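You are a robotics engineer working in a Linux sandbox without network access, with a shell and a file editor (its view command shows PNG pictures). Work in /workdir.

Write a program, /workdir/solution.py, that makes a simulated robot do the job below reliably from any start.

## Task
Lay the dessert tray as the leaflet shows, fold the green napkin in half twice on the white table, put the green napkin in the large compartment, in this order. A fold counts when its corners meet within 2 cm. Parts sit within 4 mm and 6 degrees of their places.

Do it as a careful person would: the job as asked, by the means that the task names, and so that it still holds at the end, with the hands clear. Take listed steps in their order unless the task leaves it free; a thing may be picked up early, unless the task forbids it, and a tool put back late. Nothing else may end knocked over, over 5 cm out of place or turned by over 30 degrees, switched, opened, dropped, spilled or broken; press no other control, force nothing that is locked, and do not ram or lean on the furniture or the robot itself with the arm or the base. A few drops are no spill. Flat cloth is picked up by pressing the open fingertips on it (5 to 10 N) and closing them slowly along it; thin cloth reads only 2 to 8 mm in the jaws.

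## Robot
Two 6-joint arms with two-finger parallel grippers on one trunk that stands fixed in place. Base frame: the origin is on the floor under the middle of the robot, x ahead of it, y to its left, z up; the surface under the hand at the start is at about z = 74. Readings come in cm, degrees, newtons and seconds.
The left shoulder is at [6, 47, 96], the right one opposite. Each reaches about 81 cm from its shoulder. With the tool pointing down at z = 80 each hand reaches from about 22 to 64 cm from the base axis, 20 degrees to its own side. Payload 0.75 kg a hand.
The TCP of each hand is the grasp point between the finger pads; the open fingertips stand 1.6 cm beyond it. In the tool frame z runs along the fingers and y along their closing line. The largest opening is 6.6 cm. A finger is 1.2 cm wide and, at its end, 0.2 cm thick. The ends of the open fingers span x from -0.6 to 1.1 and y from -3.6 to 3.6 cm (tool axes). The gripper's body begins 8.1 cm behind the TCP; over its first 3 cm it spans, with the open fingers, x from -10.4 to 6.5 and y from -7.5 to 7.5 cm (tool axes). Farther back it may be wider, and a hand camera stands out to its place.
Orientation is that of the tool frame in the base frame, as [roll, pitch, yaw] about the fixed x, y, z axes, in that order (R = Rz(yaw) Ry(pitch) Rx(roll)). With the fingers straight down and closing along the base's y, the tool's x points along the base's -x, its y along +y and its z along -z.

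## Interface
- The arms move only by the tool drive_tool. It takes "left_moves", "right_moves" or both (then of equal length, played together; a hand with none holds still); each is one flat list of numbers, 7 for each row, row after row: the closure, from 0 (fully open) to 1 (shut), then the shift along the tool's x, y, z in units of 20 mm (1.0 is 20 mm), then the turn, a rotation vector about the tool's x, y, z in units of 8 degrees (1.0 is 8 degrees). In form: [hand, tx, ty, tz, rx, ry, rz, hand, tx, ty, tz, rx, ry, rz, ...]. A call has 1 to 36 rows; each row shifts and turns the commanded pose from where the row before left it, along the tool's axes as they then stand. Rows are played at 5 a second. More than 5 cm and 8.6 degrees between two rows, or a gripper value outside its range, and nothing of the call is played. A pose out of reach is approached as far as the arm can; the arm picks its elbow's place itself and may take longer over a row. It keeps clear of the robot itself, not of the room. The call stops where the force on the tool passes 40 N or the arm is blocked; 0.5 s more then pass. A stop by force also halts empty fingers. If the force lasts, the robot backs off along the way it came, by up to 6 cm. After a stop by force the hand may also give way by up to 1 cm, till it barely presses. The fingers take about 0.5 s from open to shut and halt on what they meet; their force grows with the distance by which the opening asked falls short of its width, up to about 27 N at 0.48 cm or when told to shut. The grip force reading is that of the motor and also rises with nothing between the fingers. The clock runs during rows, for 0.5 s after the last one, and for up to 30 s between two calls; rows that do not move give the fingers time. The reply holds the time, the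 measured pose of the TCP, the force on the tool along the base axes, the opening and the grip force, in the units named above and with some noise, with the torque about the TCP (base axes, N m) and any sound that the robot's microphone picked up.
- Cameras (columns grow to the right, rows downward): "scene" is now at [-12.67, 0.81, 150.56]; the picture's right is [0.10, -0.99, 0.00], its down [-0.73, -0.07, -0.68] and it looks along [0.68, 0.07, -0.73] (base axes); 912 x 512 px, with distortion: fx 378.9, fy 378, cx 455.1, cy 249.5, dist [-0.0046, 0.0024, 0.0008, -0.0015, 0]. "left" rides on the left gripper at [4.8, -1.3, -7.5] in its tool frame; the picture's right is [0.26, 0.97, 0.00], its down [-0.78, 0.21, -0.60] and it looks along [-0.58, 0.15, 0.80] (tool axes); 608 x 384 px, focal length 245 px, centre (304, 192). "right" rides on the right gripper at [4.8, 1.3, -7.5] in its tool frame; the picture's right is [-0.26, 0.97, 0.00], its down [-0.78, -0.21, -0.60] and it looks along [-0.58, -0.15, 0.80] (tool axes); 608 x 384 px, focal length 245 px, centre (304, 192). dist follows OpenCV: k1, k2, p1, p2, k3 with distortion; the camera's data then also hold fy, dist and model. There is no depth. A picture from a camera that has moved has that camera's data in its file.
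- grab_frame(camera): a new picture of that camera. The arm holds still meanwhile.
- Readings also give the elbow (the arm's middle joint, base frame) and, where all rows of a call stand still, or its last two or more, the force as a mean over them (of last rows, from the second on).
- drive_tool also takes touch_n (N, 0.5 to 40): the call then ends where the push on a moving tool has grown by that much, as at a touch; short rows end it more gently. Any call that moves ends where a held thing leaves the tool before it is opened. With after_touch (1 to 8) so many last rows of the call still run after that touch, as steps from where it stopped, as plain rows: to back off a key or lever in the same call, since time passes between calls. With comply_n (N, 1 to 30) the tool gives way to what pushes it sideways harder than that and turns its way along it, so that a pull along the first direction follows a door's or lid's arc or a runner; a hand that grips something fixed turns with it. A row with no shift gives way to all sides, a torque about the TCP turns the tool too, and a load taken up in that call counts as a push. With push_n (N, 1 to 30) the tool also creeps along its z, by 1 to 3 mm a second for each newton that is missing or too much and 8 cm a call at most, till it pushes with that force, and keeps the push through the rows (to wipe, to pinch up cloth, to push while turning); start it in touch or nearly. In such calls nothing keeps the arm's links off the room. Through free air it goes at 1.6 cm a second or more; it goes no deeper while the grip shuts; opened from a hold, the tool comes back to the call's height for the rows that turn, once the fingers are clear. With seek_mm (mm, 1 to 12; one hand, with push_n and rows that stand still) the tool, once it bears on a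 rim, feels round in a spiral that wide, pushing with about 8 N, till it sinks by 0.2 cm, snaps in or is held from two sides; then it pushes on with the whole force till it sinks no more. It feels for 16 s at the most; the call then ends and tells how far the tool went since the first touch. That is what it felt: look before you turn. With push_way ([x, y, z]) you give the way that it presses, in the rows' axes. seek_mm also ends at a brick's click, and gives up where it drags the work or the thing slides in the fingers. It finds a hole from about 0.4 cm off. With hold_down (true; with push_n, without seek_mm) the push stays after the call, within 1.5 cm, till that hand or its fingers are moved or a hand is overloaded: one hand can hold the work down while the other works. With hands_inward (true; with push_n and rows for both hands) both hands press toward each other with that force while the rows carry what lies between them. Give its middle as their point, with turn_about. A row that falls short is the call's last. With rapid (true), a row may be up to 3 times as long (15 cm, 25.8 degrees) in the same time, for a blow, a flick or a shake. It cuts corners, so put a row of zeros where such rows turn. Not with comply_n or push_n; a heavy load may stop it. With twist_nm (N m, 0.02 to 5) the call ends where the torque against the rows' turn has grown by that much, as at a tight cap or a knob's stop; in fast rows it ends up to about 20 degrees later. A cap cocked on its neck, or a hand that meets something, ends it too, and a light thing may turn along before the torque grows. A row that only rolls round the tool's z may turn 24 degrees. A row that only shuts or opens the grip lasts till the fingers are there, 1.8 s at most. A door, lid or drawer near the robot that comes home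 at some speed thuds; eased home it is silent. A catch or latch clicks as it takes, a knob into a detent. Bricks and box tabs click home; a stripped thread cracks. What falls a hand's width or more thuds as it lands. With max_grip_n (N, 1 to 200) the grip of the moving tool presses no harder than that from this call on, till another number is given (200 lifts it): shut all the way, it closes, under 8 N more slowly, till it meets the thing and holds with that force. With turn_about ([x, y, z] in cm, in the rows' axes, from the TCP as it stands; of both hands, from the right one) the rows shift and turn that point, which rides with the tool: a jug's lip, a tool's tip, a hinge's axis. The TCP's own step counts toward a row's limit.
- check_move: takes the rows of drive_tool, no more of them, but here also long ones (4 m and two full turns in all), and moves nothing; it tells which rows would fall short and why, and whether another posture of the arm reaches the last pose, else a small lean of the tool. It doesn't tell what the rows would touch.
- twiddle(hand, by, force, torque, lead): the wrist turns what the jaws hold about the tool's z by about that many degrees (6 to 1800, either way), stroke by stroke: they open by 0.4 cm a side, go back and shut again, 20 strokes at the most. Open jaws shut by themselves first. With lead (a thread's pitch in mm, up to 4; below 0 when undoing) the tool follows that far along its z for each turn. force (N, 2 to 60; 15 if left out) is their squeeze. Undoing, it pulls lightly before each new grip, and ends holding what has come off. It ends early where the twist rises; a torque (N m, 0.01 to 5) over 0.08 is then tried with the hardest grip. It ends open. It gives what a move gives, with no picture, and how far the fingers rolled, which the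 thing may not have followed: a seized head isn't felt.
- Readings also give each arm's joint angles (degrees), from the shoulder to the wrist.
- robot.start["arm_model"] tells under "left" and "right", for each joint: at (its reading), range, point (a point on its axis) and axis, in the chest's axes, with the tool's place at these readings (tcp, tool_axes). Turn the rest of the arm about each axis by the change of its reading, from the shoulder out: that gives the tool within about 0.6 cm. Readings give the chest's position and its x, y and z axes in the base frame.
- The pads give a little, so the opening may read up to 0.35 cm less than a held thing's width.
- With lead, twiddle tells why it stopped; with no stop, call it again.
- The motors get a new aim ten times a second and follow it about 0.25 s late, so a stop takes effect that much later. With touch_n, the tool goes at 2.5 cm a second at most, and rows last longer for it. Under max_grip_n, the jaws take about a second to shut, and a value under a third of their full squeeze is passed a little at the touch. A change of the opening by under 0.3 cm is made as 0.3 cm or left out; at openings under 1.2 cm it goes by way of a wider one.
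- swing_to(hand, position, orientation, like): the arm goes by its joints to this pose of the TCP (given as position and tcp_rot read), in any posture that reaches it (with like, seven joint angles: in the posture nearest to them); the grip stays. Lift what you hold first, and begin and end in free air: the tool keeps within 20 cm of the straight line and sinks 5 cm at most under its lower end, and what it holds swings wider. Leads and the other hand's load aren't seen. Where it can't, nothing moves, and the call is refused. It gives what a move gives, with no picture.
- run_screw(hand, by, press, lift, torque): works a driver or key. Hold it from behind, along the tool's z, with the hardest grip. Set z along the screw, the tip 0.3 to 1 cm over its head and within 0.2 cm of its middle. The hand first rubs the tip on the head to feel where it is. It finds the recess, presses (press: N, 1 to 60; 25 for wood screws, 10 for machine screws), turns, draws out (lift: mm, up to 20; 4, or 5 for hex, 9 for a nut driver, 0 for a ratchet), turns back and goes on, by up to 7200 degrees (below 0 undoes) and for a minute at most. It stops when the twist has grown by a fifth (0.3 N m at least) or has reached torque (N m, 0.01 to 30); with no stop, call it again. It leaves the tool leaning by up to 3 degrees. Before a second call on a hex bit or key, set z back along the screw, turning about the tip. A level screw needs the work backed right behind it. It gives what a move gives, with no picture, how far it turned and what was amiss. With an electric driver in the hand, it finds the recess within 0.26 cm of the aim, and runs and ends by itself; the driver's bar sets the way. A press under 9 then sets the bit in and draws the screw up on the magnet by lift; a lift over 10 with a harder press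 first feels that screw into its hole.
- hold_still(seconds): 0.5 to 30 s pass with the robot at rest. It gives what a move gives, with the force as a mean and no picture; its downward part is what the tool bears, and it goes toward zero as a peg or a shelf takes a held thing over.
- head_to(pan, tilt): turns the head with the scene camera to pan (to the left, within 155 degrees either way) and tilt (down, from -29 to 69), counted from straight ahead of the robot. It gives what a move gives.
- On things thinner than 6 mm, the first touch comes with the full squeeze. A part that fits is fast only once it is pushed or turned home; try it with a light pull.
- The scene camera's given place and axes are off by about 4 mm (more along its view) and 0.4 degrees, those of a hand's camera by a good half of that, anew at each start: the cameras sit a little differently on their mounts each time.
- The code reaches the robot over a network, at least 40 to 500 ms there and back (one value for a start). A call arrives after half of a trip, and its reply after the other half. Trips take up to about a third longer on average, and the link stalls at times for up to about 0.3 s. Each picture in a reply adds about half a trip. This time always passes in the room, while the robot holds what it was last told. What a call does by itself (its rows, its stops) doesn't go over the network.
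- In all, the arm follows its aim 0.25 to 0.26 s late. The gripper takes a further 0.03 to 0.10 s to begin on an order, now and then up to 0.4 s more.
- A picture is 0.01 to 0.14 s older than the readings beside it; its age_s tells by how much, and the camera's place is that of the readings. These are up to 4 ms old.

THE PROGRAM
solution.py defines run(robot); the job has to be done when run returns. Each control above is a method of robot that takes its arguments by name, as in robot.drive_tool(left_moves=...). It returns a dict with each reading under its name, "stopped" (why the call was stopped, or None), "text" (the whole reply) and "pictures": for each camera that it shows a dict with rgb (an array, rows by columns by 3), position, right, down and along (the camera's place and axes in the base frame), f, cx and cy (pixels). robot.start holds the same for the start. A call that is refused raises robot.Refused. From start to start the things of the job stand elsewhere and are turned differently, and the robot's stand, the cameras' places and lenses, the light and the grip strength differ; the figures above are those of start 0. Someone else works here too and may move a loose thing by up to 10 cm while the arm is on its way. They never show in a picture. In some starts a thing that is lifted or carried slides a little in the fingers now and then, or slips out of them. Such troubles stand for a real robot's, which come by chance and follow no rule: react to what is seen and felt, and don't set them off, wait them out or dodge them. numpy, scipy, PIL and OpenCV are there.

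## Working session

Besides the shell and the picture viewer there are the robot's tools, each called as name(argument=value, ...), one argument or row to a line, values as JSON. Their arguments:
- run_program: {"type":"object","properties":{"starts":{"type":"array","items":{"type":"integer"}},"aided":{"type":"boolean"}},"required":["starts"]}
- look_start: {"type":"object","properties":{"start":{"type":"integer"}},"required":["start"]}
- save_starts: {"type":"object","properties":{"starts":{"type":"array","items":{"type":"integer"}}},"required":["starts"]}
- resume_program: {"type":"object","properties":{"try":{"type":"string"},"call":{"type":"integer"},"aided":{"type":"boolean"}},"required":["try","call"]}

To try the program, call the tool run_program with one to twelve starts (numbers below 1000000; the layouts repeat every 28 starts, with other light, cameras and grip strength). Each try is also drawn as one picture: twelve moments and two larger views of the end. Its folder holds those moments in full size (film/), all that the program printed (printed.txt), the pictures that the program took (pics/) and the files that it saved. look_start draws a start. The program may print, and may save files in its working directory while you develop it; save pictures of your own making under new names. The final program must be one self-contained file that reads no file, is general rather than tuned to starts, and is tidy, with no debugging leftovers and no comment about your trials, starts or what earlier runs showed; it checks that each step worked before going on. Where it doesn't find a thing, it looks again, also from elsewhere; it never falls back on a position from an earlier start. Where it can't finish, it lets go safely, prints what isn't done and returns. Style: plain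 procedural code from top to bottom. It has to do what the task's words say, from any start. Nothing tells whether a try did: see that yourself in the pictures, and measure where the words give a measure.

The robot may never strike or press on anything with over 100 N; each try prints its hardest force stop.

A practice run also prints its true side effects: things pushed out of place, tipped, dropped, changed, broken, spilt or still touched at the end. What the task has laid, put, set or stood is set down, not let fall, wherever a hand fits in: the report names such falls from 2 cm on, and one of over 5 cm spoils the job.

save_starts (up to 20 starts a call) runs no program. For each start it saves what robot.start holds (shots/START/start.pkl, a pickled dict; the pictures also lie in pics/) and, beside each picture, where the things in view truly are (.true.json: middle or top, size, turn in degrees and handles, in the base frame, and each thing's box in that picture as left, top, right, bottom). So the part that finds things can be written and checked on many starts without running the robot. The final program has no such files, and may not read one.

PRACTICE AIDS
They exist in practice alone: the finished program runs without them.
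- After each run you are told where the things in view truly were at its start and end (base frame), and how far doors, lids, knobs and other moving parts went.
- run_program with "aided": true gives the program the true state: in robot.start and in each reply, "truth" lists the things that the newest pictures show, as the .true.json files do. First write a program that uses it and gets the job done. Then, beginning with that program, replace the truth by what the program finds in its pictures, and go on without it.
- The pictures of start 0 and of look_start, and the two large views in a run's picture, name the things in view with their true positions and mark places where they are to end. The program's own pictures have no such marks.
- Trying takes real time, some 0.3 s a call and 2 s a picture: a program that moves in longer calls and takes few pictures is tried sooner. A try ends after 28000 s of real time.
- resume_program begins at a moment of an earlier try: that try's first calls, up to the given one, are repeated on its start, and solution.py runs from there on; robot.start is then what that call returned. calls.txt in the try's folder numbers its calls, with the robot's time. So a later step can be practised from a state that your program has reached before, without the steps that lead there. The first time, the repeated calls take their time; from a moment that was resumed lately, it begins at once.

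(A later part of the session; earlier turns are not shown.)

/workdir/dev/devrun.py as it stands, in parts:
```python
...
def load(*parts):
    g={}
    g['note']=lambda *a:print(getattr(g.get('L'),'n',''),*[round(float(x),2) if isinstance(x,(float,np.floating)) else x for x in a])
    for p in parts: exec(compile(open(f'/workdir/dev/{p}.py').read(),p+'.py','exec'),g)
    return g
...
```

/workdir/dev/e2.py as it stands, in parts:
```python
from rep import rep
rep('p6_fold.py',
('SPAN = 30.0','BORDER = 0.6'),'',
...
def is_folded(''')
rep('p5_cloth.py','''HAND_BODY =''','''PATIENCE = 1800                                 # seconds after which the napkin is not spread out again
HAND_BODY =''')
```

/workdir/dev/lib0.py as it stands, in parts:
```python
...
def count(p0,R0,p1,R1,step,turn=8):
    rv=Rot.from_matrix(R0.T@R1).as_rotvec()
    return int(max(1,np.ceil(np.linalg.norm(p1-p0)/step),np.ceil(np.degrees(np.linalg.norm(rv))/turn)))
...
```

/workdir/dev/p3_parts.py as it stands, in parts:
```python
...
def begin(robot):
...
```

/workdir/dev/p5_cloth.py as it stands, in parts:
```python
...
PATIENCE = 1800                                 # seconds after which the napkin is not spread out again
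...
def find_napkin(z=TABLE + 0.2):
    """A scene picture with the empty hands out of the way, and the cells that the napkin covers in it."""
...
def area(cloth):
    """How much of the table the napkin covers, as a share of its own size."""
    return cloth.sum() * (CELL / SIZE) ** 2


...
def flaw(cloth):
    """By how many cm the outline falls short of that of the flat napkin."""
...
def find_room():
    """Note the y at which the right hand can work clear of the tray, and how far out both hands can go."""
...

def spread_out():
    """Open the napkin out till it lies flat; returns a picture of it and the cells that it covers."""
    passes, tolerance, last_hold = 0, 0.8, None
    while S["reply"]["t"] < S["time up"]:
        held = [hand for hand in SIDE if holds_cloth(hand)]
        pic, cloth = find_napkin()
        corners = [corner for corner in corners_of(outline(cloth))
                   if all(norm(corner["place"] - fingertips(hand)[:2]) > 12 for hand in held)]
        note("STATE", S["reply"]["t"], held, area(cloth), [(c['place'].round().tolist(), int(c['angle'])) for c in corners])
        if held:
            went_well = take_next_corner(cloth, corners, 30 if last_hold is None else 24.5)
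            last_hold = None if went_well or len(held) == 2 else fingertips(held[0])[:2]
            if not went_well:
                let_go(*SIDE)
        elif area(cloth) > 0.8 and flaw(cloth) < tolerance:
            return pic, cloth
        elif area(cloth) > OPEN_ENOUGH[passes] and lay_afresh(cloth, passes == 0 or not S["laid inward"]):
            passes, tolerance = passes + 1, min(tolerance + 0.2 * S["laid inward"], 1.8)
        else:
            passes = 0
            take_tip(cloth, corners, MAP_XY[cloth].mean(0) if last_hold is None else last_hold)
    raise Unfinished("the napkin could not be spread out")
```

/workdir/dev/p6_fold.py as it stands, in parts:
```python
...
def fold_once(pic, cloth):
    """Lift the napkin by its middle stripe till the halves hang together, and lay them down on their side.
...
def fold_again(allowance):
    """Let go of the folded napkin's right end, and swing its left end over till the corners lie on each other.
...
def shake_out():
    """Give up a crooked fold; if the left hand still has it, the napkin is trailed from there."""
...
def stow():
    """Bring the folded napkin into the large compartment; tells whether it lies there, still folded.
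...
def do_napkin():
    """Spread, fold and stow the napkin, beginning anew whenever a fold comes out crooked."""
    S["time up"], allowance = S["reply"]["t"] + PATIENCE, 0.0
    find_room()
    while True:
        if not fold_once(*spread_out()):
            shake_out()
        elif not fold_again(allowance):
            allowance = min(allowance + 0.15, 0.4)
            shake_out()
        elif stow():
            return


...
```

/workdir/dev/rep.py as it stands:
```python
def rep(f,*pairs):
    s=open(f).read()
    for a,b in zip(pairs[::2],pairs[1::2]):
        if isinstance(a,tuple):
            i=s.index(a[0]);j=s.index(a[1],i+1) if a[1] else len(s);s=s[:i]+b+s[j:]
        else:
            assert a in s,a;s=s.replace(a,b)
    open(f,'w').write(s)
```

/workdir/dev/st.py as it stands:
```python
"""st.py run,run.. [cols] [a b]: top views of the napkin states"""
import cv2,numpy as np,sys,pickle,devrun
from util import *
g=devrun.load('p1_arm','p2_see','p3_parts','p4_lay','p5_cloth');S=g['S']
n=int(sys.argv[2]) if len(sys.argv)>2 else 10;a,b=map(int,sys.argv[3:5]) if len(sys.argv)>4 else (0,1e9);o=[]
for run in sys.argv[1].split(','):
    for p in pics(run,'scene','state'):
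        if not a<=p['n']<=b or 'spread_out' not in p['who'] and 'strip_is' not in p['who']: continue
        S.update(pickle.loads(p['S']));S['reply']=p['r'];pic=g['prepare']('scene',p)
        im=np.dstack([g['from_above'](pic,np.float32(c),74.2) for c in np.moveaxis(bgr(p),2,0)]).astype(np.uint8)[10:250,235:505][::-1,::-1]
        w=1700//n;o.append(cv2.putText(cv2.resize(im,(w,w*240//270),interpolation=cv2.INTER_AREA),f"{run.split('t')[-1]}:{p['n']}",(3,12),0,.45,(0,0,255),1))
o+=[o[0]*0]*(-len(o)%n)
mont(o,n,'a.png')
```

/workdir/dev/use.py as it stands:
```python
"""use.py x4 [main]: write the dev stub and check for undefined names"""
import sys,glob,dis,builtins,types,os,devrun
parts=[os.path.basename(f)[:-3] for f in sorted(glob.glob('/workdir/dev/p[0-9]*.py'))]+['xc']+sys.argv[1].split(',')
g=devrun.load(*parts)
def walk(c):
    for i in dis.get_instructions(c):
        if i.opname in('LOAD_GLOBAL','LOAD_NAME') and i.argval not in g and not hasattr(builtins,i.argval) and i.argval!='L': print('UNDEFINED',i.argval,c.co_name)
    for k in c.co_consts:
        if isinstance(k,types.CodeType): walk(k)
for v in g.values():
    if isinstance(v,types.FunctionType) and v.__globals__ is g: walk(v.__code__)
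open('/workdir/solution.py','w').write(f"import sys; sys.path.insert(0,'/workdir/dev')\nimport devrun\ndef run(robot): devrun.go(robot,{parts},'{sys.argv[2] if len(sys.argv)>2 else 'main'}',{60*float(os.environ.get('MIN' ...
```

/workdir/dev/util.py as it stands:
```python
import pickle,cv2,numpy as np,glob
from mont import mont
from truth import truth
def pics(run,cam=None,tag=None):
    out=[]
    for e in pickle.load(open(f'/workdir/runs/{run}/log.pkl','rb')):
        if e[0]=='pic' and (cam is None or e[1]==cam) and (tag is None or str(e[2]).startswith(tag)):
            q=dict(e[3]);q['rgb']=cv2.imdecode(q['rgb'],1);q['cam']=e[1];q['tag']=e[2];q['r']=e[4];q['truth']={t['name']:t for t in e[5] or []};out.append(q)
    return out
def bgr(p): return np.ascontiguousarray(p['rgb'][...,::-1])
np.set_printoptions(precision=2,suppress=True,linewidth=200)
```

```bash
cd /workdir/dev; cat > e3.py <<'E'
from rep import rep
rep('p5_cloth.py','def spread_out():','def spread_out(anew):',
'passes, tolerance, last_hold = 0, 0.8, None','passes, last_hold = 0, None',
'elif area(cloth) > 0.8 and flaw(cloth) < tolerance:','elif area(cloth) > 0.8 and flaw(cloth) < S["tolerance"] and not anew:',
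'''            passes, tolerance = passes + 1, min(tolerance + 0.2 * S["laid inward"], 1.8)''','''            passes, S["tolerance"] = passes + 1, min(S["tolerance"] + 0.2 * S["laid inward"], 1.8)''',
'''else last_hold)
    raise''','''else last_hold)
        anew = False
    raise''')
rep('p6_fold.py','''    S["time up"], allowance = S["reply"]["t"] + PATIENCE, 0.0
    find_room()
    while True:
        if not fold_once(*spread_out()):''','''    S["time up"], S["tolerance"], allowance = S["reply"]["t"] + PATIENCE, 0.8, 0.0
    find_room()
    for attempt in itertools.count():
        if not fold_once(*spread_out(anew=attempt % 3 == 2)):''')
E
python e3.py; cat > y6.py <<'E'
def main(robot):
    begin(robot);log=pickle.load(open('/workdir/runs/059_start13/log.pkl','rb'));e=[e for e in log if e[0]=='pic' and e[3]['n']==57][0];S.update(pickle.loads(e[3]['S']))
    S['time up']=200;S['tolerance']=.8
    if os.environ['W']=='a': spread_out(False)
    if os.environ['W']=='b':
        global pinched_evenly
        note(fold_once(*find_napkin()));shake_out();pinched_evenly=lambda *a:True
        note(fold_once(*find_napkin()));note(fold_again(0));S['closure']['left']=1;shake_out()
    if os.environ['W']=='c':
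        global take_stock,slide_tray
        take_stock=slide_tray=lambda *a:0;stow()
E
python use.py y6; W=a python mock.py 13 059_start13 57 69 79 94 108 149 149| cut -c1-150 | grep -v -E 'press|differ'; W=b python mock.py 13 059_start13 149 149 149 182 186 189 191| cut -c1-150 | grep -v -E 'press|differ';  W=c python mock.py 13 059_start13 199 | cut -c1-150 | head -20
```

```text
ok ['p1_arm', 'p2_see', 'p3_parts', 'p4_lay', 'p5_cloth', 'p6_fold', 'xc', 'y6']
in spread_out
    raise Unfinished("the napkin could not be spread out")
Unfinished: the napkin could not be spread out

2 STATE 7.8 [] 0.23 [([38.0, 25.0], 91), ([45.0, 15.0], 101), ([55.0, 37.0], 113), ([51.0, 41.0], 86)]
14 STATE 30.6 ['left'] 0.4 [([23.0, -0.0], 108), ([40.0, 1.0], 102)]
26 STATE 65.7 ['left', 'right'] 0.51 [([37.0, 14.0], 90)]
43 STATE 116.4 [] 0.75 [([38.0, -15.0], 90), ([58.0, -9.0], 111), ([58.0, 25.0], 75), ([29.0, 17.0], 83)]
43 PASS 32.43 True
56 ## inward t 162.8 open 0.2 gap 25.23 K [46.  24.8 75. ] [[5.9, -3.8, -0.9], [-1.4, -10.1, -0.9], [-8.3, -0.5, 1.3], [4.0, 14.5, 0.6]] real 3
57 SMOOTH [-0.3, -1.0, 0.0] [-0.1, 0.2, 0.3] [30.32 24.72 73.16] [30.03 -6.6  73.52]
60 STATE 180.2 [] 0.85 [([30.0, -6.0], 93), ([58.0, -7.0], 82), ([57.0, 26.0], 108), ([29.0, 26.0], 88)]
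60 FLAT [29.25 33.5 ] 0.0 0.95 [28.72 32.73 28.5  32.75] [0.72 0.42 0.15 0.05]
60 PASS 32.3 False
Traceback (most recent call last):
  File "/workdir/dev/devrun.py", line 35, in go
    try: g[main](L)
         ~~~~~~~^^^
  File "y6.py", line 4, in main
    if os.environ['W']=='a': spread_out(False)
                             ~~~~~~~~~~^^^^^^^
  File "p5_cloth.py", line 386, in spread_out
    raise Unfinished("the napkin could not be spread out")
Unfinished: the napkin could not be spread out
real 4

2 FOLD [45.63  8.87] 28.88 90.03 60 -6.0 [True, True]
5 shade 0.03 1 left 44 0.86
5 shade 0.03 1 right 53 0.69
5 shade 0.03 -1 left 6 0.96
5 shade 90.03 1 left 55 0.71
5 shade 90.03 -1 left 11 0.84
5 shade 90.03 -1 right 47 0.94
5 BORDER [0.6 0.6] [ 1. -1.] {'left': np.float64(-0.012391177397304429), 'right': np.float64(-1.0315692193637234e-15)}
19 EVEN left [ 8.57 -8.75] w 0.2
20 EVEN right [ 8.59 -3.5 ] w 0.2
25 False
29 FOLD [45.63  8.87] 28.88 90.03 60 -6.0 [True, True]
32 shade 0.03 1 left 44 0.86
32 shade 0.03 1 right 53 0.69
32 shade 0.03 -1 left 6 0.96
32 shade 90.03 1 left 55 0.71
32 shade 90.03 -1 left 11 0.84
32 shade 90.03 -1 right 47 0.94
32 BORDER [0.6 0.6] [ 1. -1.] {'left': np.float64(-0.012391177397304429), 'right': np.float64(-1.0315692193637234e-15)}
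50 ## strip t 114.7 open 0.2 R [7.3 6.3 0. ] L [12.3 15.  -0.7] [1 0 2 3]
51 STRIP [14.5  15.   15.25] [8.6 8.2 8.7 8.3 8.8 8.9 8.8 8.5 8.7 8.6 8.5 8.2 8.4 8.3 8.2]
51 True
55 GOAL [50.2  -4.43] [[51.9, 21.0], [44.6, 14.7], [37.7, 24.3], [50.0, 39.3]]
58 SWUNG [-0.5  1. ] miss [-1.08 -0.2 ] peep 0.27 [[51.9, 21.0], [44.6, 14.7], [37.7, 24.3], [50.0, 39.3]]
60 SWUNG [-1.15  1.4 ] miss [0.32 0.28] peep 0.29 [[51.9, 21.0], [44.6, 14.7], [37.7, 24.3], [50.0, 39.3]]
64 ## square t 141.1 open 0.2 gap 25.23 K [46.  24.8 75. ] [[5.9, -3.8, -0.9], [-1.4, -10.1, -0.9], [-8.3, -0.5, 1.3], [4.0, 14.5, 0.6]] real 3
64 True
real 3

t be brought into the large compartment")
Unfinished: the folded napkin could not be brought into the large compartment

3 ## ready t 7.8 open 0.2 gap 25.23 K [46.  24.8 75. ] [[5.9, -3.8, -0.9], [-1.4, -10.1, -0.9], [-8.3, -0.5, 1.3], [4.0, 14.5, 0.6]] real 0
3 SQUARE [42.67  4.62] [17.58 16.37] -7.28 0.88
3 NUDGE 1.1 left [42.67  4.62 74.  ] [0. 0. 0.] 102.28 -90.0
5 differ 2.85
6 nudged f [-0.3, -1.0, 0.0] 74.53
10 ## ready t 26.2 open 0.2 gap 25.23 K [46.  24.8 75. ] [[5.9, -3.8, -0.9], [-1.4, -10.1, -0.9], [-8.3, -0.5, 1.3], [4.0, 14.5, 0.6]] real 1
10 SQUARE [42.67  4.62] [17.58 16.37] -7.28 0.88
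10 SCOOP 1.23 [33.95  5.74 74.  ] [ 0.76  0.08 -0.64]
13 edge at -2.5 0.0
16 ## ready t 39.3 open 0.2 gap 25.23 K [46.  24.8 75. ] [[5.9, -3.8, -0.9], [-1.4, -10.1, -0.9], [-8.3, -0.5, 1.3], [4.0, 14.5, 0.6]] real 2
16 SQUARE [42.67  4.62] [17.58 16.37] -7.28 0.88
16 SCOOP 1.66 [34.14  7.23 74.  ] [ 0.76  0.14 -0.64]
19 edge at -2.5 0.0
22 ## ready t 52.4 open 0.2 gap 25.23 K [46.  24.8 75. ] [[5.9, -3.8, -0.9], [-1.4, -10.1, -0.9], [-8.3, -0.5, 1.3], [4.0, 14.5, 0.6]] real 2
22 SQUARE [42.67  4.62] [17.58 16.37] -7.28 0.88
22 SCOOP 0.9 [33.76  4.25 74.  ] [ 0.76  0.08 -0.65]
25 edge at -2.5 0.0
```

```bash
cd /workdir/dev; ls cal | tr '\n' ' '; MIN=38 python use.py y5; cat ../solution.py
```

```text
0.pkl 10.pkl 11.pkl 12.pkl 13.pkl 15.pkl 17.pkl 19.pkl 2.pkl 23.pkl 25.pkl 27.pkl 3.pkl 4.pkl 5.pkl 7.pkl ok ['p1_arm', 'p2_see', 'p3_parts', 'p4_lay', 'p5_cloth', 'p6_fold', 'xc', 'y5']
import sys; sys.path.insert(0,'/workdir/dev')
import devrun
def run(robot): devrun.go(robot,['p1_arm', 'p2_see', 'p3_parts', 'p4_lay', 'p5_cloth', 'p6_fold', 'xc', 'y5'],'main',2280.0)
```

run_program(
  starts=[0,7,10,11,13,17,27,5,12,23,2,3],
  aided=true,
)

```text
start 0: the program ran to its end; ended at 670 s after 221 calls; force stops 1, the hardest at 40 N; side effects: dt napkin is still touched; picture: runs/061_start0/film.png
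truly, at the start (base frame, cm): dessert tray middle [49.9, -26.4, 75.0], turned -95.0 degrees; mousse glass middle [43.3, 8.3, 77.2], turned 62.0 degrees; cherry middle [34.7, 3.6, 75.0], turned -52.0 degrees; cream jug middle [46.9, -6.0, 76.5], turned -125.0 degrees; jug lid middle [55.7, -5.9, 75.3], turned -72.0 degrees; macaron middle [55.5, 1.4, 75.0], turned -144.0 degrees; small spoon middle [28.4, 12.0, 74.5], turned 133.0 degrees; green napkin middle [46.1, 29.7, 76.3], its own corners [[51.5, 28.7, 74.1], [48.9, 20.3, 74.1], [41.5, 24.0, 74.1], [47.7, 41.0, 74.1]], 21% lying open; white table top [52.5, 10.0, 74.0], turned -90.0 degrees; large compartment top [57.1, -27.1, 74.5], turned -95.0 degrees; dessert tray leaflet middle [71.9, 15.4, 87.3], turned -86.0 degrees
truly, at the end (base frame, cm): dessert tray middle [46.9, -27.1, 75.0], turned -91.0 degrees; mousse glass middle [61.6, 80.7, 77.2], turned 139.0 degrees; cherry middle [45.6, 81.9, 75.0], turned 33.0 degrees; cream jug middle [49.9, 80.3, 76.0], turned -92.0 degrees; jug lid middle [33.0, -18.6, 76.1], turned -63.0 degrees; green napkin middle [37.2, 15.0, 75.0], its own corners [[40.4, 32.1, 74.3], [30.2, 14.9, 75.3], [35.0, -0.9, 74.1], [29.8, 7.1, 78.3]], 29% lying open; white table top [52.5, 10.0, 74.0], turned -90.0 degrees; large compartment top [54.2, -27.2, 74.5], turned -91.0 degrees; dessert tray leaflet middle [71.9, 15.4, 87.3], turned -86.0 degrees
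truly, parts that move: light switch rocker turns from -7 (shut) to 7 (open) degrees: 7 at the start, 7 to 7 on the way, 7 at the end
or('dev time limit')
                                 ^^^^^^^^^^^^^^^^^^^^^^^^^^^^^^^^^^^^
TimeoutError: dev time limit

start 7: the program ran to its end; ended at 279 s after 111 calls; force stops 2, the hardest at 42 N; side effects: dt napkin on the floor; picture: runs/061_start7/film.png
truly, at the start (base frame, cm): dessert tray middle [51.2, -25.5, 75.0], turned -88.0 degrees; mousse glass middle [50.6, 7.5, 77.2], turned 64.0 degrees; cherry middle [52.6, 14.3, 75.0], turned 97.0 degrees; cream jug middle [61.4, 8.3, 76.5], turned -174.0 degrees; jug lid middle [63.9, -8.5, 75.3], turned -52.0 degrees; macaron middle [59.6, 1.9, 75.0], turned 95.0 degrees; small spoon middle [36.7, 11.4, 74.5], turned -82.0 degrees; green napkin middle [56.0, 28.9, 76.4], its own corners [[60.4, 26.1, 74.1], [52.6, 19.7, 74.3], [48.7, 28.0, 74.1], [64.1, 41.6, 74.1]], 22% lying open; white table top [62.5, 10.0, 74.0], turned -90.0 degrees; large compartment top [58.5, -25.3, 74.5], turned -88.0 degrees
truly, at the end (base frame, cm): dessert tray middle [48.7, -28.3, 75.0], turned -93.0 degrees; jug lid middle [32.6, -25.1, 76.2], turned -47.0 degrees; green napkin middle [25.7, -3.2, 4.2], its own corners [[17.3, -9.2, 5.8], [16.3, -2.5, 4.8], [35.4, 0.6, 0.1], [25.6, 9.6, 0.1]], 29% lying open; white table top [62.5, 10.0, 74.0], turned -90.0 degrees; large compartment top [56.0, -28.8, 74.5], turned -93.0 degrees
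8, in find_napkin
    raise Unfinished("the napkin is nowhere to be seen")
Unfinished: the napkin is nowhere to be seen

start 10: the program ran to its end; ended at 584 s after 215 calls; force stops 2, the hardest at 40 N; side effects: dt napkin is still touched; picture: runs/061_start10/film.png
truly, at the start (base frame, cm): dessert tray middle [57.2, -34.3, 75.0], turned -89.0 degrees; mousse glass middle [56.5, 5.0, 77.2], turned 41.0 degrees; cherry middle [50.6, -16.0, 75.0], turned -168.0 degrees; cream jug middle [48.7, -9.0, 76.5], turned -104.0 degrees; jug lid middle [44.6, 1.2, 75.3], turned -7.0 degrees; macaron middle [63.4, -6.7, 75.0], turned 66.0 degrees; small spoon middle [38.6, 8.5, 74.5], turned -178.0 degrees; green napkin middle [52.2, 31.4, 76.4], its own corners [[56.9, 28.7, 74.1], [53.4, 22.1, 75.4], [47.7, 31.3, 74.1], [56.6, 42.6, 74.1]], 20% lying open; white table top [57.5, 10.0, 74.0], turned -90.0 degrees; large compartment top [64.4, -34.2, 74.5], turned -89.0 degrees
truly, at the end (base frame, cm): dessert tray middle [50.4, -35.1, 75.0], turned -88.0 degrees; mousse glass middle [63.1, 82.3, 77.2], turned 112.0 degrees; cherry middle [50.6, -16.0, 75.0], turned -168.0 degrees; cream jug middle [41.9, -35.8, 77.1], turned -131.0 degrees; jug lid middle [52.2, 81.8, 75.3], turned 80.0 degrees; macaron middle [39.0, -43.8, 75.8], turned 37.0 degrees; small spoon middle [37.7, 79.7, 74.5], turned -81.0 degrees; green napkin middle [42.5, 15.4, 75.2], its own corners [[36.6, 13.8, 75.3], [45.3, 33.5, 74.9], [36.0, 8.3, 74.3], [40.5, 4.1, 74.1]], 29% lying open; white table top [57.5, 10.0, 74.0], turned -90.0 degrees; dessert tray leaflet middle [77.0, 19.5, 87.3], turned -90.0 degrees
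or('dev time limit')
                                 ^^^^^^^^^^^^^^^^^^^^^^^^^^^^^^^^^^^^
TimeoutError: dev time limit

start 11: the program ran to its end; ended at 624 s after 244 calls; force stops 0; side effects: dt napkin is still touched; picture: runs/061_start11/film.png
truly, at the start (base frame, cm): dessert tray middle [48.8, -26.7, 75.0], turned -87.0 degrees; mousse glass middle [45.8, -2.3, 77.2], turned 101.0 degrees; cherry middle [44.2, 12.3, 75.0], turned -165.0 degrees; cream jug middle [30.0, -7.7, 76.5], turned -40.0 degrees; jug lid middle [53.2, 8.9, 75.3], turned -34.0 degrees; macaron middle [38.4, 12.9, 75.0], turned -148.0 degrees; small spoon middle [26.8, 12.5, 74.5], turned 105.0 degrees; green napkin middle [38.7, 30.9, 76.1], its own corners [[44.1, 32.4, 74.1], [42.3, 23.4, 74.5], [34.7, 23.1, 75.9], [40.3, 42.7, 74.1]], 21% lying open; white table top [52.5, 10.0, 74.0], turned -90.0 degrees; large compartment top [56.0, -26.3, 74.5], turned -87.0 degrees; dessert tray leaflet middle [71.2, 11.6, 87.3], turned -90.0 degrees
truly, at the end (base frame, cm): dessert tray middle [44.8, -28.3, 75.0], turned -83.0 degrees; mousse glass middle [35.5, -22.4, 77.8], turned 89.0 degrees; cherry middle [48.6, 81.2, 75.0], turned -77.0 degrees; cream jug middle [36.4, -29.8, 77.4], turned -60.0 degrees; jug lid middle [53.6, 80.8, 75.3], turned 48.0 degrees; macaron middle [43.7, 81.1, 75.0], turned -56.0 degrees; small spoon middle [35.7, 80.0, 74.5], turned -147.0 degrees; green napkin middle [30.6, -1.8, 104.1], its own corners [[34.4, -4.3, 84.8], [30.2, -1.4, 101.7], [34.0, 4.1, 115.7], [28.4, 2.4, 92.2]], 11% lying open; white table top [52.5, 10.0, 74.0], turned -90.0 degrees; large compartment top [52.0, -27.4, 74.5], turned -83.0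 degrees
truly, parts that move: light switch rocker turns from -7 (shut) to 7 (open) degrees: 7 at the start, 7 to 7 on the way, 7 at the end
or('dev time limit')
                                 ^^^^^^^^^^^^^^^^^^^^^^^^^^^^^^^^^^^^
TimeoutError: dev time limit

start 13: the program ran to its end; ended at 565 s after 231 calls; force stops 1, the hardest at 40 N; side effects: dt napkin is still touched; picture: runs/061_start13/film.png
truly, at the start (base frame, cm): dessert tray middle [61.4, -30.6, 75.0], turned -91.0 degrees; mousse glass middle [41.7, 4.1, 77.2], turned 146.0 degrees; cherry middle [44.0, -3.8, 75.0], turned -116.0 degrees; cream jug middle [51.9, -4.7, 76.5], turned -53.0 degrees; jug lid middle [50.0, 2.2, 75.3], turned 180.0 degrees; macaron middle [60.2, -2.6, 75.0], turned -1.0 degrees; small spoon middle [35.1, -12.7, 74.5], turned 85.0 degrees; green napkin middle [45.9, 25.6, 76.6], its own corners [[51.9, 21.0, 74.1], [44.6, 14.7, 74.1], [37.7, 24.3, 76.3], [50.0, 39.3, 75.6]], 20% lying open; white table top [57.5, 5.0, 74.0], turned -90.0 degrees; large compartment top [68.7, -30.7, 74.5], turned -91.0 degrees
truly, at the end (base frame, cm): dessert tray middle [49.9, -32.7, 75.0], turned -89.0 degrees; cherry middle [35.2, -41.1, 75.6], turned -151.0 degrees; cream jug middle [41.5, -33.5, 77.1], turned -77.0 degrees; jug lid middle [51.9, 81.0, 75.3], turned -94.0 degrees; macaron middle [38.0, -41.7, 75.6], turned -40.0 degrees; small spoon middle [37.2, -28.4, 75.5], turned 57.0 degrees; green napkin middle [41.8, 7.6, 74.3], its own corners [[55.9, -10.3, 74.1], [29.8, -7.8, 74.1], [31.2, 24.7, 74.1], [58.4, 23.2, 74.1]], 81% lying open; white table top [57.5, 5.0, 74.0], turned -90.0 degrees; large compartment top [57.2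, -32.5, 74.5], turned -89.0 degrees
or('dev time limit')
                                 ^^^^^^^^^^^^^^^^^^^^^^^^^^^^^^^^^^^^
TimeoutError: dev time limit

start 17: the program ran to its end; ended at 684 s after 243 calls; force stops 0; side effects: dt napkin is still touched; picture: runs/061_start17/film.png
truly, at the start (base frame, cm): dessert tray middle [55.3, -23.9, 75.0], turned -102.0 degrees; mousse glass middle [59.4, -3.7, 77.2], turned 20.0 degrees; cherry middle [62.2, 9.9, 75.0], turned 58.0 degrees; cream jug middle [49.5, -0.5, 76.5], turned 26.0 degrees; jug lid middle [53.8, 17.8, 75.3], turned 37.0 degrees; macaron middle [40.8, 14.8, 75.0], turned 160.0 degrees; small spoon middle [34.4, 1.0, 74.5], turned -145.0 degrees; green napkin middle [56.1, 34.4, 76.1], its own corners [[60.9, 31.5, 74.1], [54.0, 25.0, 74.4], [50.1, 30.8, 76.0], [64.8, 43.4, 74.1]], 21% lying open; white table top [57.5, 15.0, 74.0], turned -90.0 degrees; large compartment top [62.4, -25.4, 74.5], turned -102.0 degrees; dessert tray leaflet middle [76.0, 17.2, 87.3], turned -89.0 degrees
truly, at the end (base frame, cm): dessert tray middle [49.3, -27.6, 75.0], turned -99.0 degrees; mousse glass middle [42.1, -19.2, 78.2], turned 12.0 degrees; cherry middle [49.2, 81.1, 75.1], turned 69.0 degrees; cream jug middle [40.9, -26.8, 77.5], turned 12.0 degrees; jug lid middle [53.1, 82.6, 75.3], turned 107.0 degrees; macaron middle [44.8, 83.2, 75.7], turned -98.0 degrees; small spoon middle [38.7, 80.1, 74.5], turned -41.0 degrees; green napkin middle [55.8, 8.2, 75.3], its own corners [[50.0, -10.9, 76.1], [54.7, -0.6, 74.3], [57.4, 26.8, 74.3], [48.9, 10.4, 74.7]], 32% lying open; white table top [57.5, 15.0, 74.0], turned -90.0 degrees; large compartment top [56.5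, -28.8, 74.5], turned -99.0 degrees; dessert tray leaflet middle [76.0, 17.2, 87.3], turned -89.0 degrees
truly, parts that move: light switch rocker turns from -7 (shut) to 7 (open) degrees: 7 at the start, 7 to 7 on the way, 7 at the end
or('dev time limit')
                                 ^^^^^^^^^^^^^^^^^^^^^^^^^^^^^^^^^^^^
TimeoutError: dev time limit

start 27: the program ran to its end; ended at 507 s after 196 calls; force stops 1, the hardest at 40 N; side effects: dt napkin is still touched; picture: runs/061_start27/film.png
truly, at the start (base frame, cm): dessert tray middle [48.1, -41.1, 75.0], turned -94.0 degrees; mousse glass middle [32.4, -10.1, 77.2], turned 9.0 degrees; cherry middle [53.5, -1.4, 75.0], turned 46.0 degrees; cream jug middle [45.7, -19.4, 76.5], turned 136.0 degrees; jug lid middle [61.3, -13.3, 75.3], turned -58.0 degrees; macaron middle [59.7, 0.7, 75.0], turned -162.0 degrees; small spoon middle [37.9, 5.8, 74.5], turned 12.0 degrees; green napkin middle [54.4, 22.0, 76.2], its own corners [[60.3, 20.1, 74.1], [53.7, 12.6, 74.4], [49.4, 17.0, 74.2], [60.0, 33.4, 74.1]], 22% lying open; white table top [57.5, 5.0, 74.0], turned -90.0 degrees; large compartment top [55.4, -41.5, 74.5], turned -94.0 degrees
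truly, at the end (base frame, cm): dessert tray middle [48.3, -40.5, 75.0], turned -94.0 degrees; mousse glass middle [40.5, -32.8, 77.8], turned -27.0 degrees; cherry middle [33.2, -48.0, 75.6], turned 6.0 degrees; cream jug middle [39.8, -40.4, 77.1], turned 109.0 degrees; jug lid middle [33.0, -39.3, 75.9], turned 41.0 degrees; macaron middle [39.2, 78.5, 75.0], turned -79.0 degrees; small spoon middle [35.8, 84.0, 75.5], turned 115.0 degrees; green napkin middle [47.0, 5.3, 74.5], its own corners [[55.8, -8.5, 76.2], [37.3, -5.7, 74.6], [32.3, 22.8, 74.1], [54.1, 15.9, 75.2]], 71% lying open; white table top [57.5, 5.0, 74.0], turned -90.0 degrees; dessert tray leaflet middle [79.2, 1.3, 87.3], turned -89.0 degrees
or('dev time limit')
                                 ^^^^^^^^^^^^^^^^^^^^^^^^^^^^^^^^^^^^
TimeoutError: dev time limit

start 5: the program ran to its end; ended at 562 s after 203 calls; force stops 0; side effects: dt napkin is still touched; picture: runs/061_start5/film.png
truly, at the start (base frame, cm): dessert tray middle [57.8, -28.3, 75.0], turned 75.0 degrees; mousse glass middle [38.1, 0.0, 77.2], turned -117.0 degrees; cherry middle [53.2, -8.0, 75.0], turned -3.0 degrees; cream jug middle [48.7, 4.9, 76.5], turned -57.0 degrees; jug lid middle [41.8, 10.9, 75.3], turned -10.0 degrees; macaron middle [37.3, -8.0, 75.0], turned -42.0 degrees; small spoon middle [25.5, 1.1, 74.5], turned 124.0 degrees; green napkin middle [46.5, 28.4, 76.2], its own corners [[50.8, 26.1, 74.1], [45.1, 19.0, 74.1], [39.9, 27.9, 74.1], [50.4, 42.4, 74.1]], 20% lying open; white table top [52.5, 10.0, 74.0], turned -90.0 degrees; large compartment top [50.8, -26.5, 74.5], turned 75.0 degrees
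truly, at the end (base frame, cm): dessert tray middle [57.5, -30.1, 75.0], turned 75.0 degrees; mousse glass middle [65.0, 78.1, 77.2], turned -27.0 degrees; cherry middle [68.3, -28.6, 75.6], turned -24.0 degrees; cream jug middle [59.2, 81.4, 76.5], turned 20.0 degrees; jug lid middle [52.5, 82.1, 75.3], turned 74.0 degrees; macaron middle [60.1, -27.8, 76.0], turned -75.0 degrees; small spoon middle [64.3, -33.5, 75.9], turned 71.0 degrees; green napkin middle [39.8, 17.9, 75.5], its own corners [[32.6, 27.3, 74.1], [37.7, 30.9, 74.4], [30.2, 5.2, 74.1], [32.5, 5.6, 74.1]], 29% lying open; white table top [52.5, 10.0, 74.0], turned -90.0 degrees; large compartment top [50.5, -28.3, 74.5], turned 75.0 degrees; dessert tray leaflet middle [68.8, 15.8, 87.3], turned -86.0 degrees
or('dev time limit')
                                 ^^^^^^^^^^^^^^^^^^^^^^^^^^^^^^^^^^^^
TimeoutError: dev time limit

start 12: the program ran to its end; ended at 491 s after 185 calls; force stops 0; side effects: dt napkin is still touched; picture: runs/061_start12/film.png
truly, at the start (base frame, cm): dessert tray middle [48.6, -44.9, 75.0], turned 87.0 degrees; mousse glass middle [56.5, -23.8, 77.2], turned 156.0 degrees; cherry middle [41.3, -18.8, 75.0], turned 5.0 degrees; cream jug middle [45.4, -10.5, 76.5], turned -75.0 degrees; jug lid middle [54.6, -11.4, 75.3], turned 97.0 degrees; macaron middle [44.6, 0.7, 75.0], turned 97.0 degrees; small spoon middle [30.1, -0.8, 74.5], turned 48.0 degrees; green napkin middle [47.4, 19.9, 76.3], its own corners [[51.2, 16.8, 74.1], [44.4, 11.3, 74.3], [41.4, 16.1, 74.1], [56.3, 30.2, 74.1]], 22% lying open; white table top [52.5, 0.0, 74.0], turned -90.0 degrees; large compartment top [41.4, -44.5, 74.5], turned 87.0 degrees;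 dessert tray leaflet middle [75.0, 1.5, 87.3], turned -90.0 degrees
truly, at the end (base frame, cm): dessert tray middle [52.3, -44.9, 75.0], turned 87.0 degrees; mousse glass middle [56.5, -23.8, 77.2], turned 156.0 degrees; cherry middle [41.3, -18.8, 75.0], turned 5.0 degrees; cream jug middle [60.8, -44.8, 77.4], turned -114.0 degrees; jug lid middle [66.2, -53.7, 76.1], turned 56.0 degrees; macaron middle [42.3, 81.9, 75.0], turned -168.0 degrees; small spoon middle [68.7, -46.8, 76.1], turned -14.0 degrees; green napkin middle [32.0, -1.7, 107.1], its own corners [[26.1, -2.8, 90.9], [23.4, -2.0, 106.3], [32.5, 5.9, 102.2], [31.2, 1.9, 114.2]], 10% lying open; white table top [52.5, 0.0, 74.0], turned -90.0 degrees; large compartment top [45.1, -44.5, 74.5], turned 87.0 degrees
or('dev time limit')
                                 ^^^^^^^^^^^^^^^^^^^^^^^^^^^^^^^^^^^^
TimeoutError: dev time limit

start 23: the program ran to its end; ended at 529 s after 196 calls; force stops 1, the hardest at 40 N; side effects: dt napkin is still touched; picture: runs/061_start23/film.png
truly, at the start (base frame, cm): dessert tray middle [58.2, -38.3, 75.0], turned 80.0 degrees; mousse glass middle [36.9, -15.8, 77.2], turned 90.0 degrees; cherry middle [43.6, -9.2, 75.0], turned 107.0 degrees; cream jug middle [54.9, -18.6, 76.5], turned -154.0 degrees; jug lid middle [59.9, -10.6, 75.3], turned 75.0 degrees; macaron middle [57.0, -3.2, 75.0], turned 27.0 degrees; small spoon middle [25.1, -19.7, 74.5], turned -113.0 degrees; green napkin middle [51.0, 19.8, 76.0], its own corners [[55.7, 14.7, 74.1], [48.9, 8.7, 75.7], [44.3, 25.9, 77.4], [58.0, 29.0, 74.1]], 19% lying open; white table top [52.5, 0.0, 74.0], turned -90.0 degrees; large compartment top [51.1, -37.1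, 74.5], turned 80.0 degrees; dessert tray leaflet middle [74.3, 7.5, 87.3], turned -90.0 degrees
truly, at the end (base frame, cm): dessert tray middle [58.5, -37.7, 75.0], turned 81.0 degrees; mousse glass middle [65.2, -46.0, 78.4], turned 44.0 degrees; cherry middle [64.7, -35.1, 75.7], turned 79.0 degrees; cream jug middle [68.5, -39.1, 77.2], turned -117.0 degrees; jug lid middle [72.8, -46.1, 76.1], turned 39.0 degrees; macaron middle [68.3, -31.5, 75.6], turned 0.0 degrees; small spoon middle [25.1, -19.7, 74.5], turned -113.0 degrees; green napkin middle [55.6, 10.3, 96.2], its own corners [[56.4, 26.8, 80.3], [57.4, -4.9, 80.6], [57.5, -5.9, 105.8], [55.3, 25.4, 104.8]], 7% lying open; white table top [52.5, 0.0, 74.0], turned -90.0 degrees; large compartment top [51.3, -36.6, 74.5], turned 81.0 degrees; dessert tray leaflet middle [74.3, 7.5, 87.3], turned -90.0 degrees
truly, parts that move: light switch rocker turns from -7 (shut) to 7 (open) degrees: 7 at the start, 7 to 7 on the way, 7 at the end
or('dev time limit')
                                 ^^^^^^^^^^^^^^^^^^^^^^^^^^^^^^^^^^^^
TimeoutError: dev time limit

start 2: the program ran to its end; ended at 646 s after 288 calls; force stops 0; side effects: dt napkin is still touched; picture: runs/061_start2/film.png
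truly, at the start (base frame, cm): dessert tray middle [37.9, -40.8, 75.0], turned 178.0 degrees; mousse glass middle [41.1, -8.3, 77.2], turned -163.0 degrees; cherry middle [44.8, -17.5, 75.0], turned 114.0 degrees; cream jug middle [29.1, -7.7, 76.5], turned 22.0 degrees; jug lid middle [52.5, -11.1, 75.3], turned 150.0 degrees; macaron middle [50.7, -5.0, 75.0], turned -176.0 degrees; small spoon middle [33.5, -17.0, 74.5], turned 0.0 degrees; green napkin middle [50.8, 21.2, 76.4], its own corners [[54.9, 17.9, 74.1], [48.7, 10.7, 74.3], [46.3, 18.0, 78.9], [59.0, 32.8, 74.1]], 22% lying open; white table top [52.5, 0.0, 74.0], turned -90.0 degrees; large compartment top [37.7, -48.0, 74.5], turned 178.0 degrees; dessert tray leaflet middle [74.2, 2.2, 87.3], turned -87.0 degrees
truly, at the end (base frame, cm): dessert tray middle [41.5, -47.5, 75.0], turned -96.0 degrees; mousse glass middle [33.9, -39.6, 77.8], turned -100.0 degrees; cream jug middle [33.0, -47.0, 77.1], turned 71.0 degrees; jug lid middle [27.3, -39.7, 76.2], turned -138.0 degrees; macaron middle [32.8, -54.1, 76.3], turned -113.0 degrees; small spoon middle [33.5, -17.0, 74.5], turned 0.0 degrees; green napkin middle [42.1, 10.2, 74.4], its own corners [[29.0, -5.5, 74.2], [48.7, -6.7, 75.7], [47.0, 25.3, 74.2], [31.5, 27.4, 74.1]], 72% lying open; white table top [52.5, 0.0, 74.0], turned -90.0 degrees; dessert tray leaflet middle [74.2, 2.2, 87.3], turned -87.0 degrees
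truly, parts that move: light switch rocker turns from -7 (shut) to 7 (open) degrees: 7 at the start, 7 to 7 on the way, 7 at the end
or('dev time limit')
                                 ^^^^^^^^^^^^^^^^^^^^^^^^^^^^^^^^^^^^
TimeoutError: dev time limit

start 3: the program ran to its end; ended at 618 s after 245 calls; force stops 0; side effects: dt napkin is still touched; picture: runs/061_start3/film.png
truly, at the start (base frame, cm): dessert tray middle [44.5, -46.2, 75.0], turned -172.0 degrees; mousse glass middle [37.2, -13.5, 77.2], turned -76.0 degrees; cherry middle [57.5, 0.5, 75.0], turned -68.0 degrees; cream jug middle [52.5, -15.9, 76.5], turned -86.0 degrees; jug lid middle [45.6, -8.8, 75.3], turned -26.0 degrees; macaron middle [54.4, -5.7, 75.0], turned -67.0 degrees; small spoon middle [35.8, -2.4, 74.5], turned 69.0 degrees; green napkin middle [51.3, 13.0, 76.2], its own corners [[56.7, 10.4, 74.1], [50.6, 3.6, 74.6], [45.9, 7.7, 76.0], [56.3, 22.3, 74.1]], 21% lying open; white table top [57.5, -5.0, 74.0], turned -90.0 degrees; large compartment top [45.5, -53.4, 74.5], turned -172.0 degrees
truly, at the end (base frame, cm): dessert tray middle [43.3, -54.1, 75.0], turned -95.0 degrees; mousse glass middle [44.9, -19.6, 76.7], turned -98.0 degrees; cherry middle [48.7, 81.5, 75.1], turned 8.0 degrees; cream jug middle [37.9, -51.8, 77.6], turned -46.0 degrees; jug lid middle [29.9, -44.8, 76.1], turned 24.0 degrees; macaron middle [34.3, -61.0, 75.6], turned -16.0 degrees; small spoon middle [28.7, -50.5, 75.4], turned 111.0 degrees; green napkin middle [41.3, 15.0, 75.5], its own corners [[46.9, 36.4, 74.1], [43.2, 11.6, 74.1], [40.9, -3.9, 77.3], [43.2, 8.8, 74.4]], 29% lying open; white table top [57.5, -5.0, 74.0], turned -90.0 degrees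; large compartment top [50.5, -54.8, 74.5], turned -95.0 degrees
truly, parts that move: light switch rocker turns from -7 (shut) to 7 (open) degrees: 7 at the start, 7 to 7 on the way, 7 at the end
or('dev time limit')
                                 ^^^^^^^^^^^^^^^^^^^^^^^^^^^^^^^^^^^^
TimeoutError: dev time limit
```

```bash
cd /workdir/runs; for s in 0 7 10 11 13 17 27 5 12 23 2 3; do echo -n "$s: "; awk '/STATE/{a=$0;sub(/.*STATE [0-9.]+ \[[^]]*\] /,"",a);split(a,b," ");h=($0~/right.\]/)?"B":(($0~/left.\]/)?"L":"");printf "%s%s ",h,b[1]} /STRETCH/{printf "(%.0f>%.0f%s) ",$3,$4,($6=="True")?"t":""} /PASS/{printf "P%.0f%s ",$3,($4=="True")?"in":""} /FOLD/{printf "FOLD "} /## strip/{printf "STRIP "} /## square/{printf "SQ%s ",$9} /STOP/{printf "! "}' 061_start$s/out.txt; echo; done; grep -h -E 'EVEN|## strip|STRIP|SWUNG|## square' 061_start*/out.txt | cut -c1-170; cd ../dev; python st.py 061_start7,061_start13,061_start23,061_start11 10
```

```text
0: ! 0.23 L0.29 0.3 0.31 L0.47 B0.43 (25>28t) 0.77 P32in 0.65 L0.37 B0.45 (28>28t) 0.55 P32in 0.35 L0.28 
7: ! ! 0.23 L0.36 (33>35t) B0.39 (26>28) ! 
10: ! ! 0.21 L0.19 0.2 L0.41 (31>31t) B0.38 ! (27>27t) 0.83 P31in 0.94 P32 0.78 P32in 0.82 P31 0.65 ! L0.33 0.33 0.33 L0.32 
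11: 0.24 L0.36 (32>32t) B0.42 (27>28) 0.84 P32in 0.79 P31 0.72 P33in 0.68 L0.36 (34>34t) B0.46 (26>28) 0.84 P30 0.82 P31 0.84 P32in 0.69 
13: ! 0.23 L0.33 B0.37 (23>23t) 0.39 L0.34 (33>33t) B0.41 (22>22t) 0.5 L0.47 B0.44 (27>29) 0.84 P32in 0.8 P31 0.86 P32in 0.89 P32 
17: 0.23 L0.37 (31>32t) B0.36 (27>28t) 0.76 P31in 0.85 P32 0.84 P32in 0.91 FOLD 0.9 P31in 0.9 P31 0.48 L0.29 (33>33t) B0.32 0.36 
27: ! 0.24 L0.34 (30>30t) B0.34 (26>27t) 0.73 P32in 0.82 P32 0.8 P32in 0.3 L0.41 (33>34t) B0.36 0.3 L0.26 B0.55 0.57 P27 (25>24t) 
5: 0.18 L0.39 0.43 L0.48 B0.42 (26>26t) 0.8 P32in 0.68 L0.3 (30>31t) B0.37 ! 0.31 L0.28 (29>28t) B0.27 0.33 L0.28 
12: 0.24 L0.36 (31>32t) B0.38 (27>28) 0.8 P32in 0.74 L0.39 (31>31t) B0.4 (27>29) 0.35 L0.3 B0.37 (26>27t) 0.3 
23: ! 0.2 L0.3 0.31 L0.31 (30>30t) B0.37 (25>25t) 0.39 L0.32 B0.41 (27>29) 0.37 L0.3 (33>34t) B0.34 (26>27t) 0.74 P31 0.82 P32in 
2: ! ! 0.22 L0.35 (32>33t) B0.36 0.71 P31 0.77 P31in 0.86 L0.42 B0.43 (26>29) 0.79 P32in 0.71 P31 ! 0.8 P30 0.79 P32in 
3: ! 0.25 L0.35 (31>31t) B0.42 0.46 L0.41 (33>33t) B0.39 0.44 L0.37 (31>31t) B0.37 (24>24t) 0.72 P26 (25>25t) 0.69 P29 (28>28t) 0.67 L0.37 0.38 
173 EVEN left [ 5.59 -5.5 ] w 0.0
174 EVEN right [ 6.58 -5.84] w 0.0
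```

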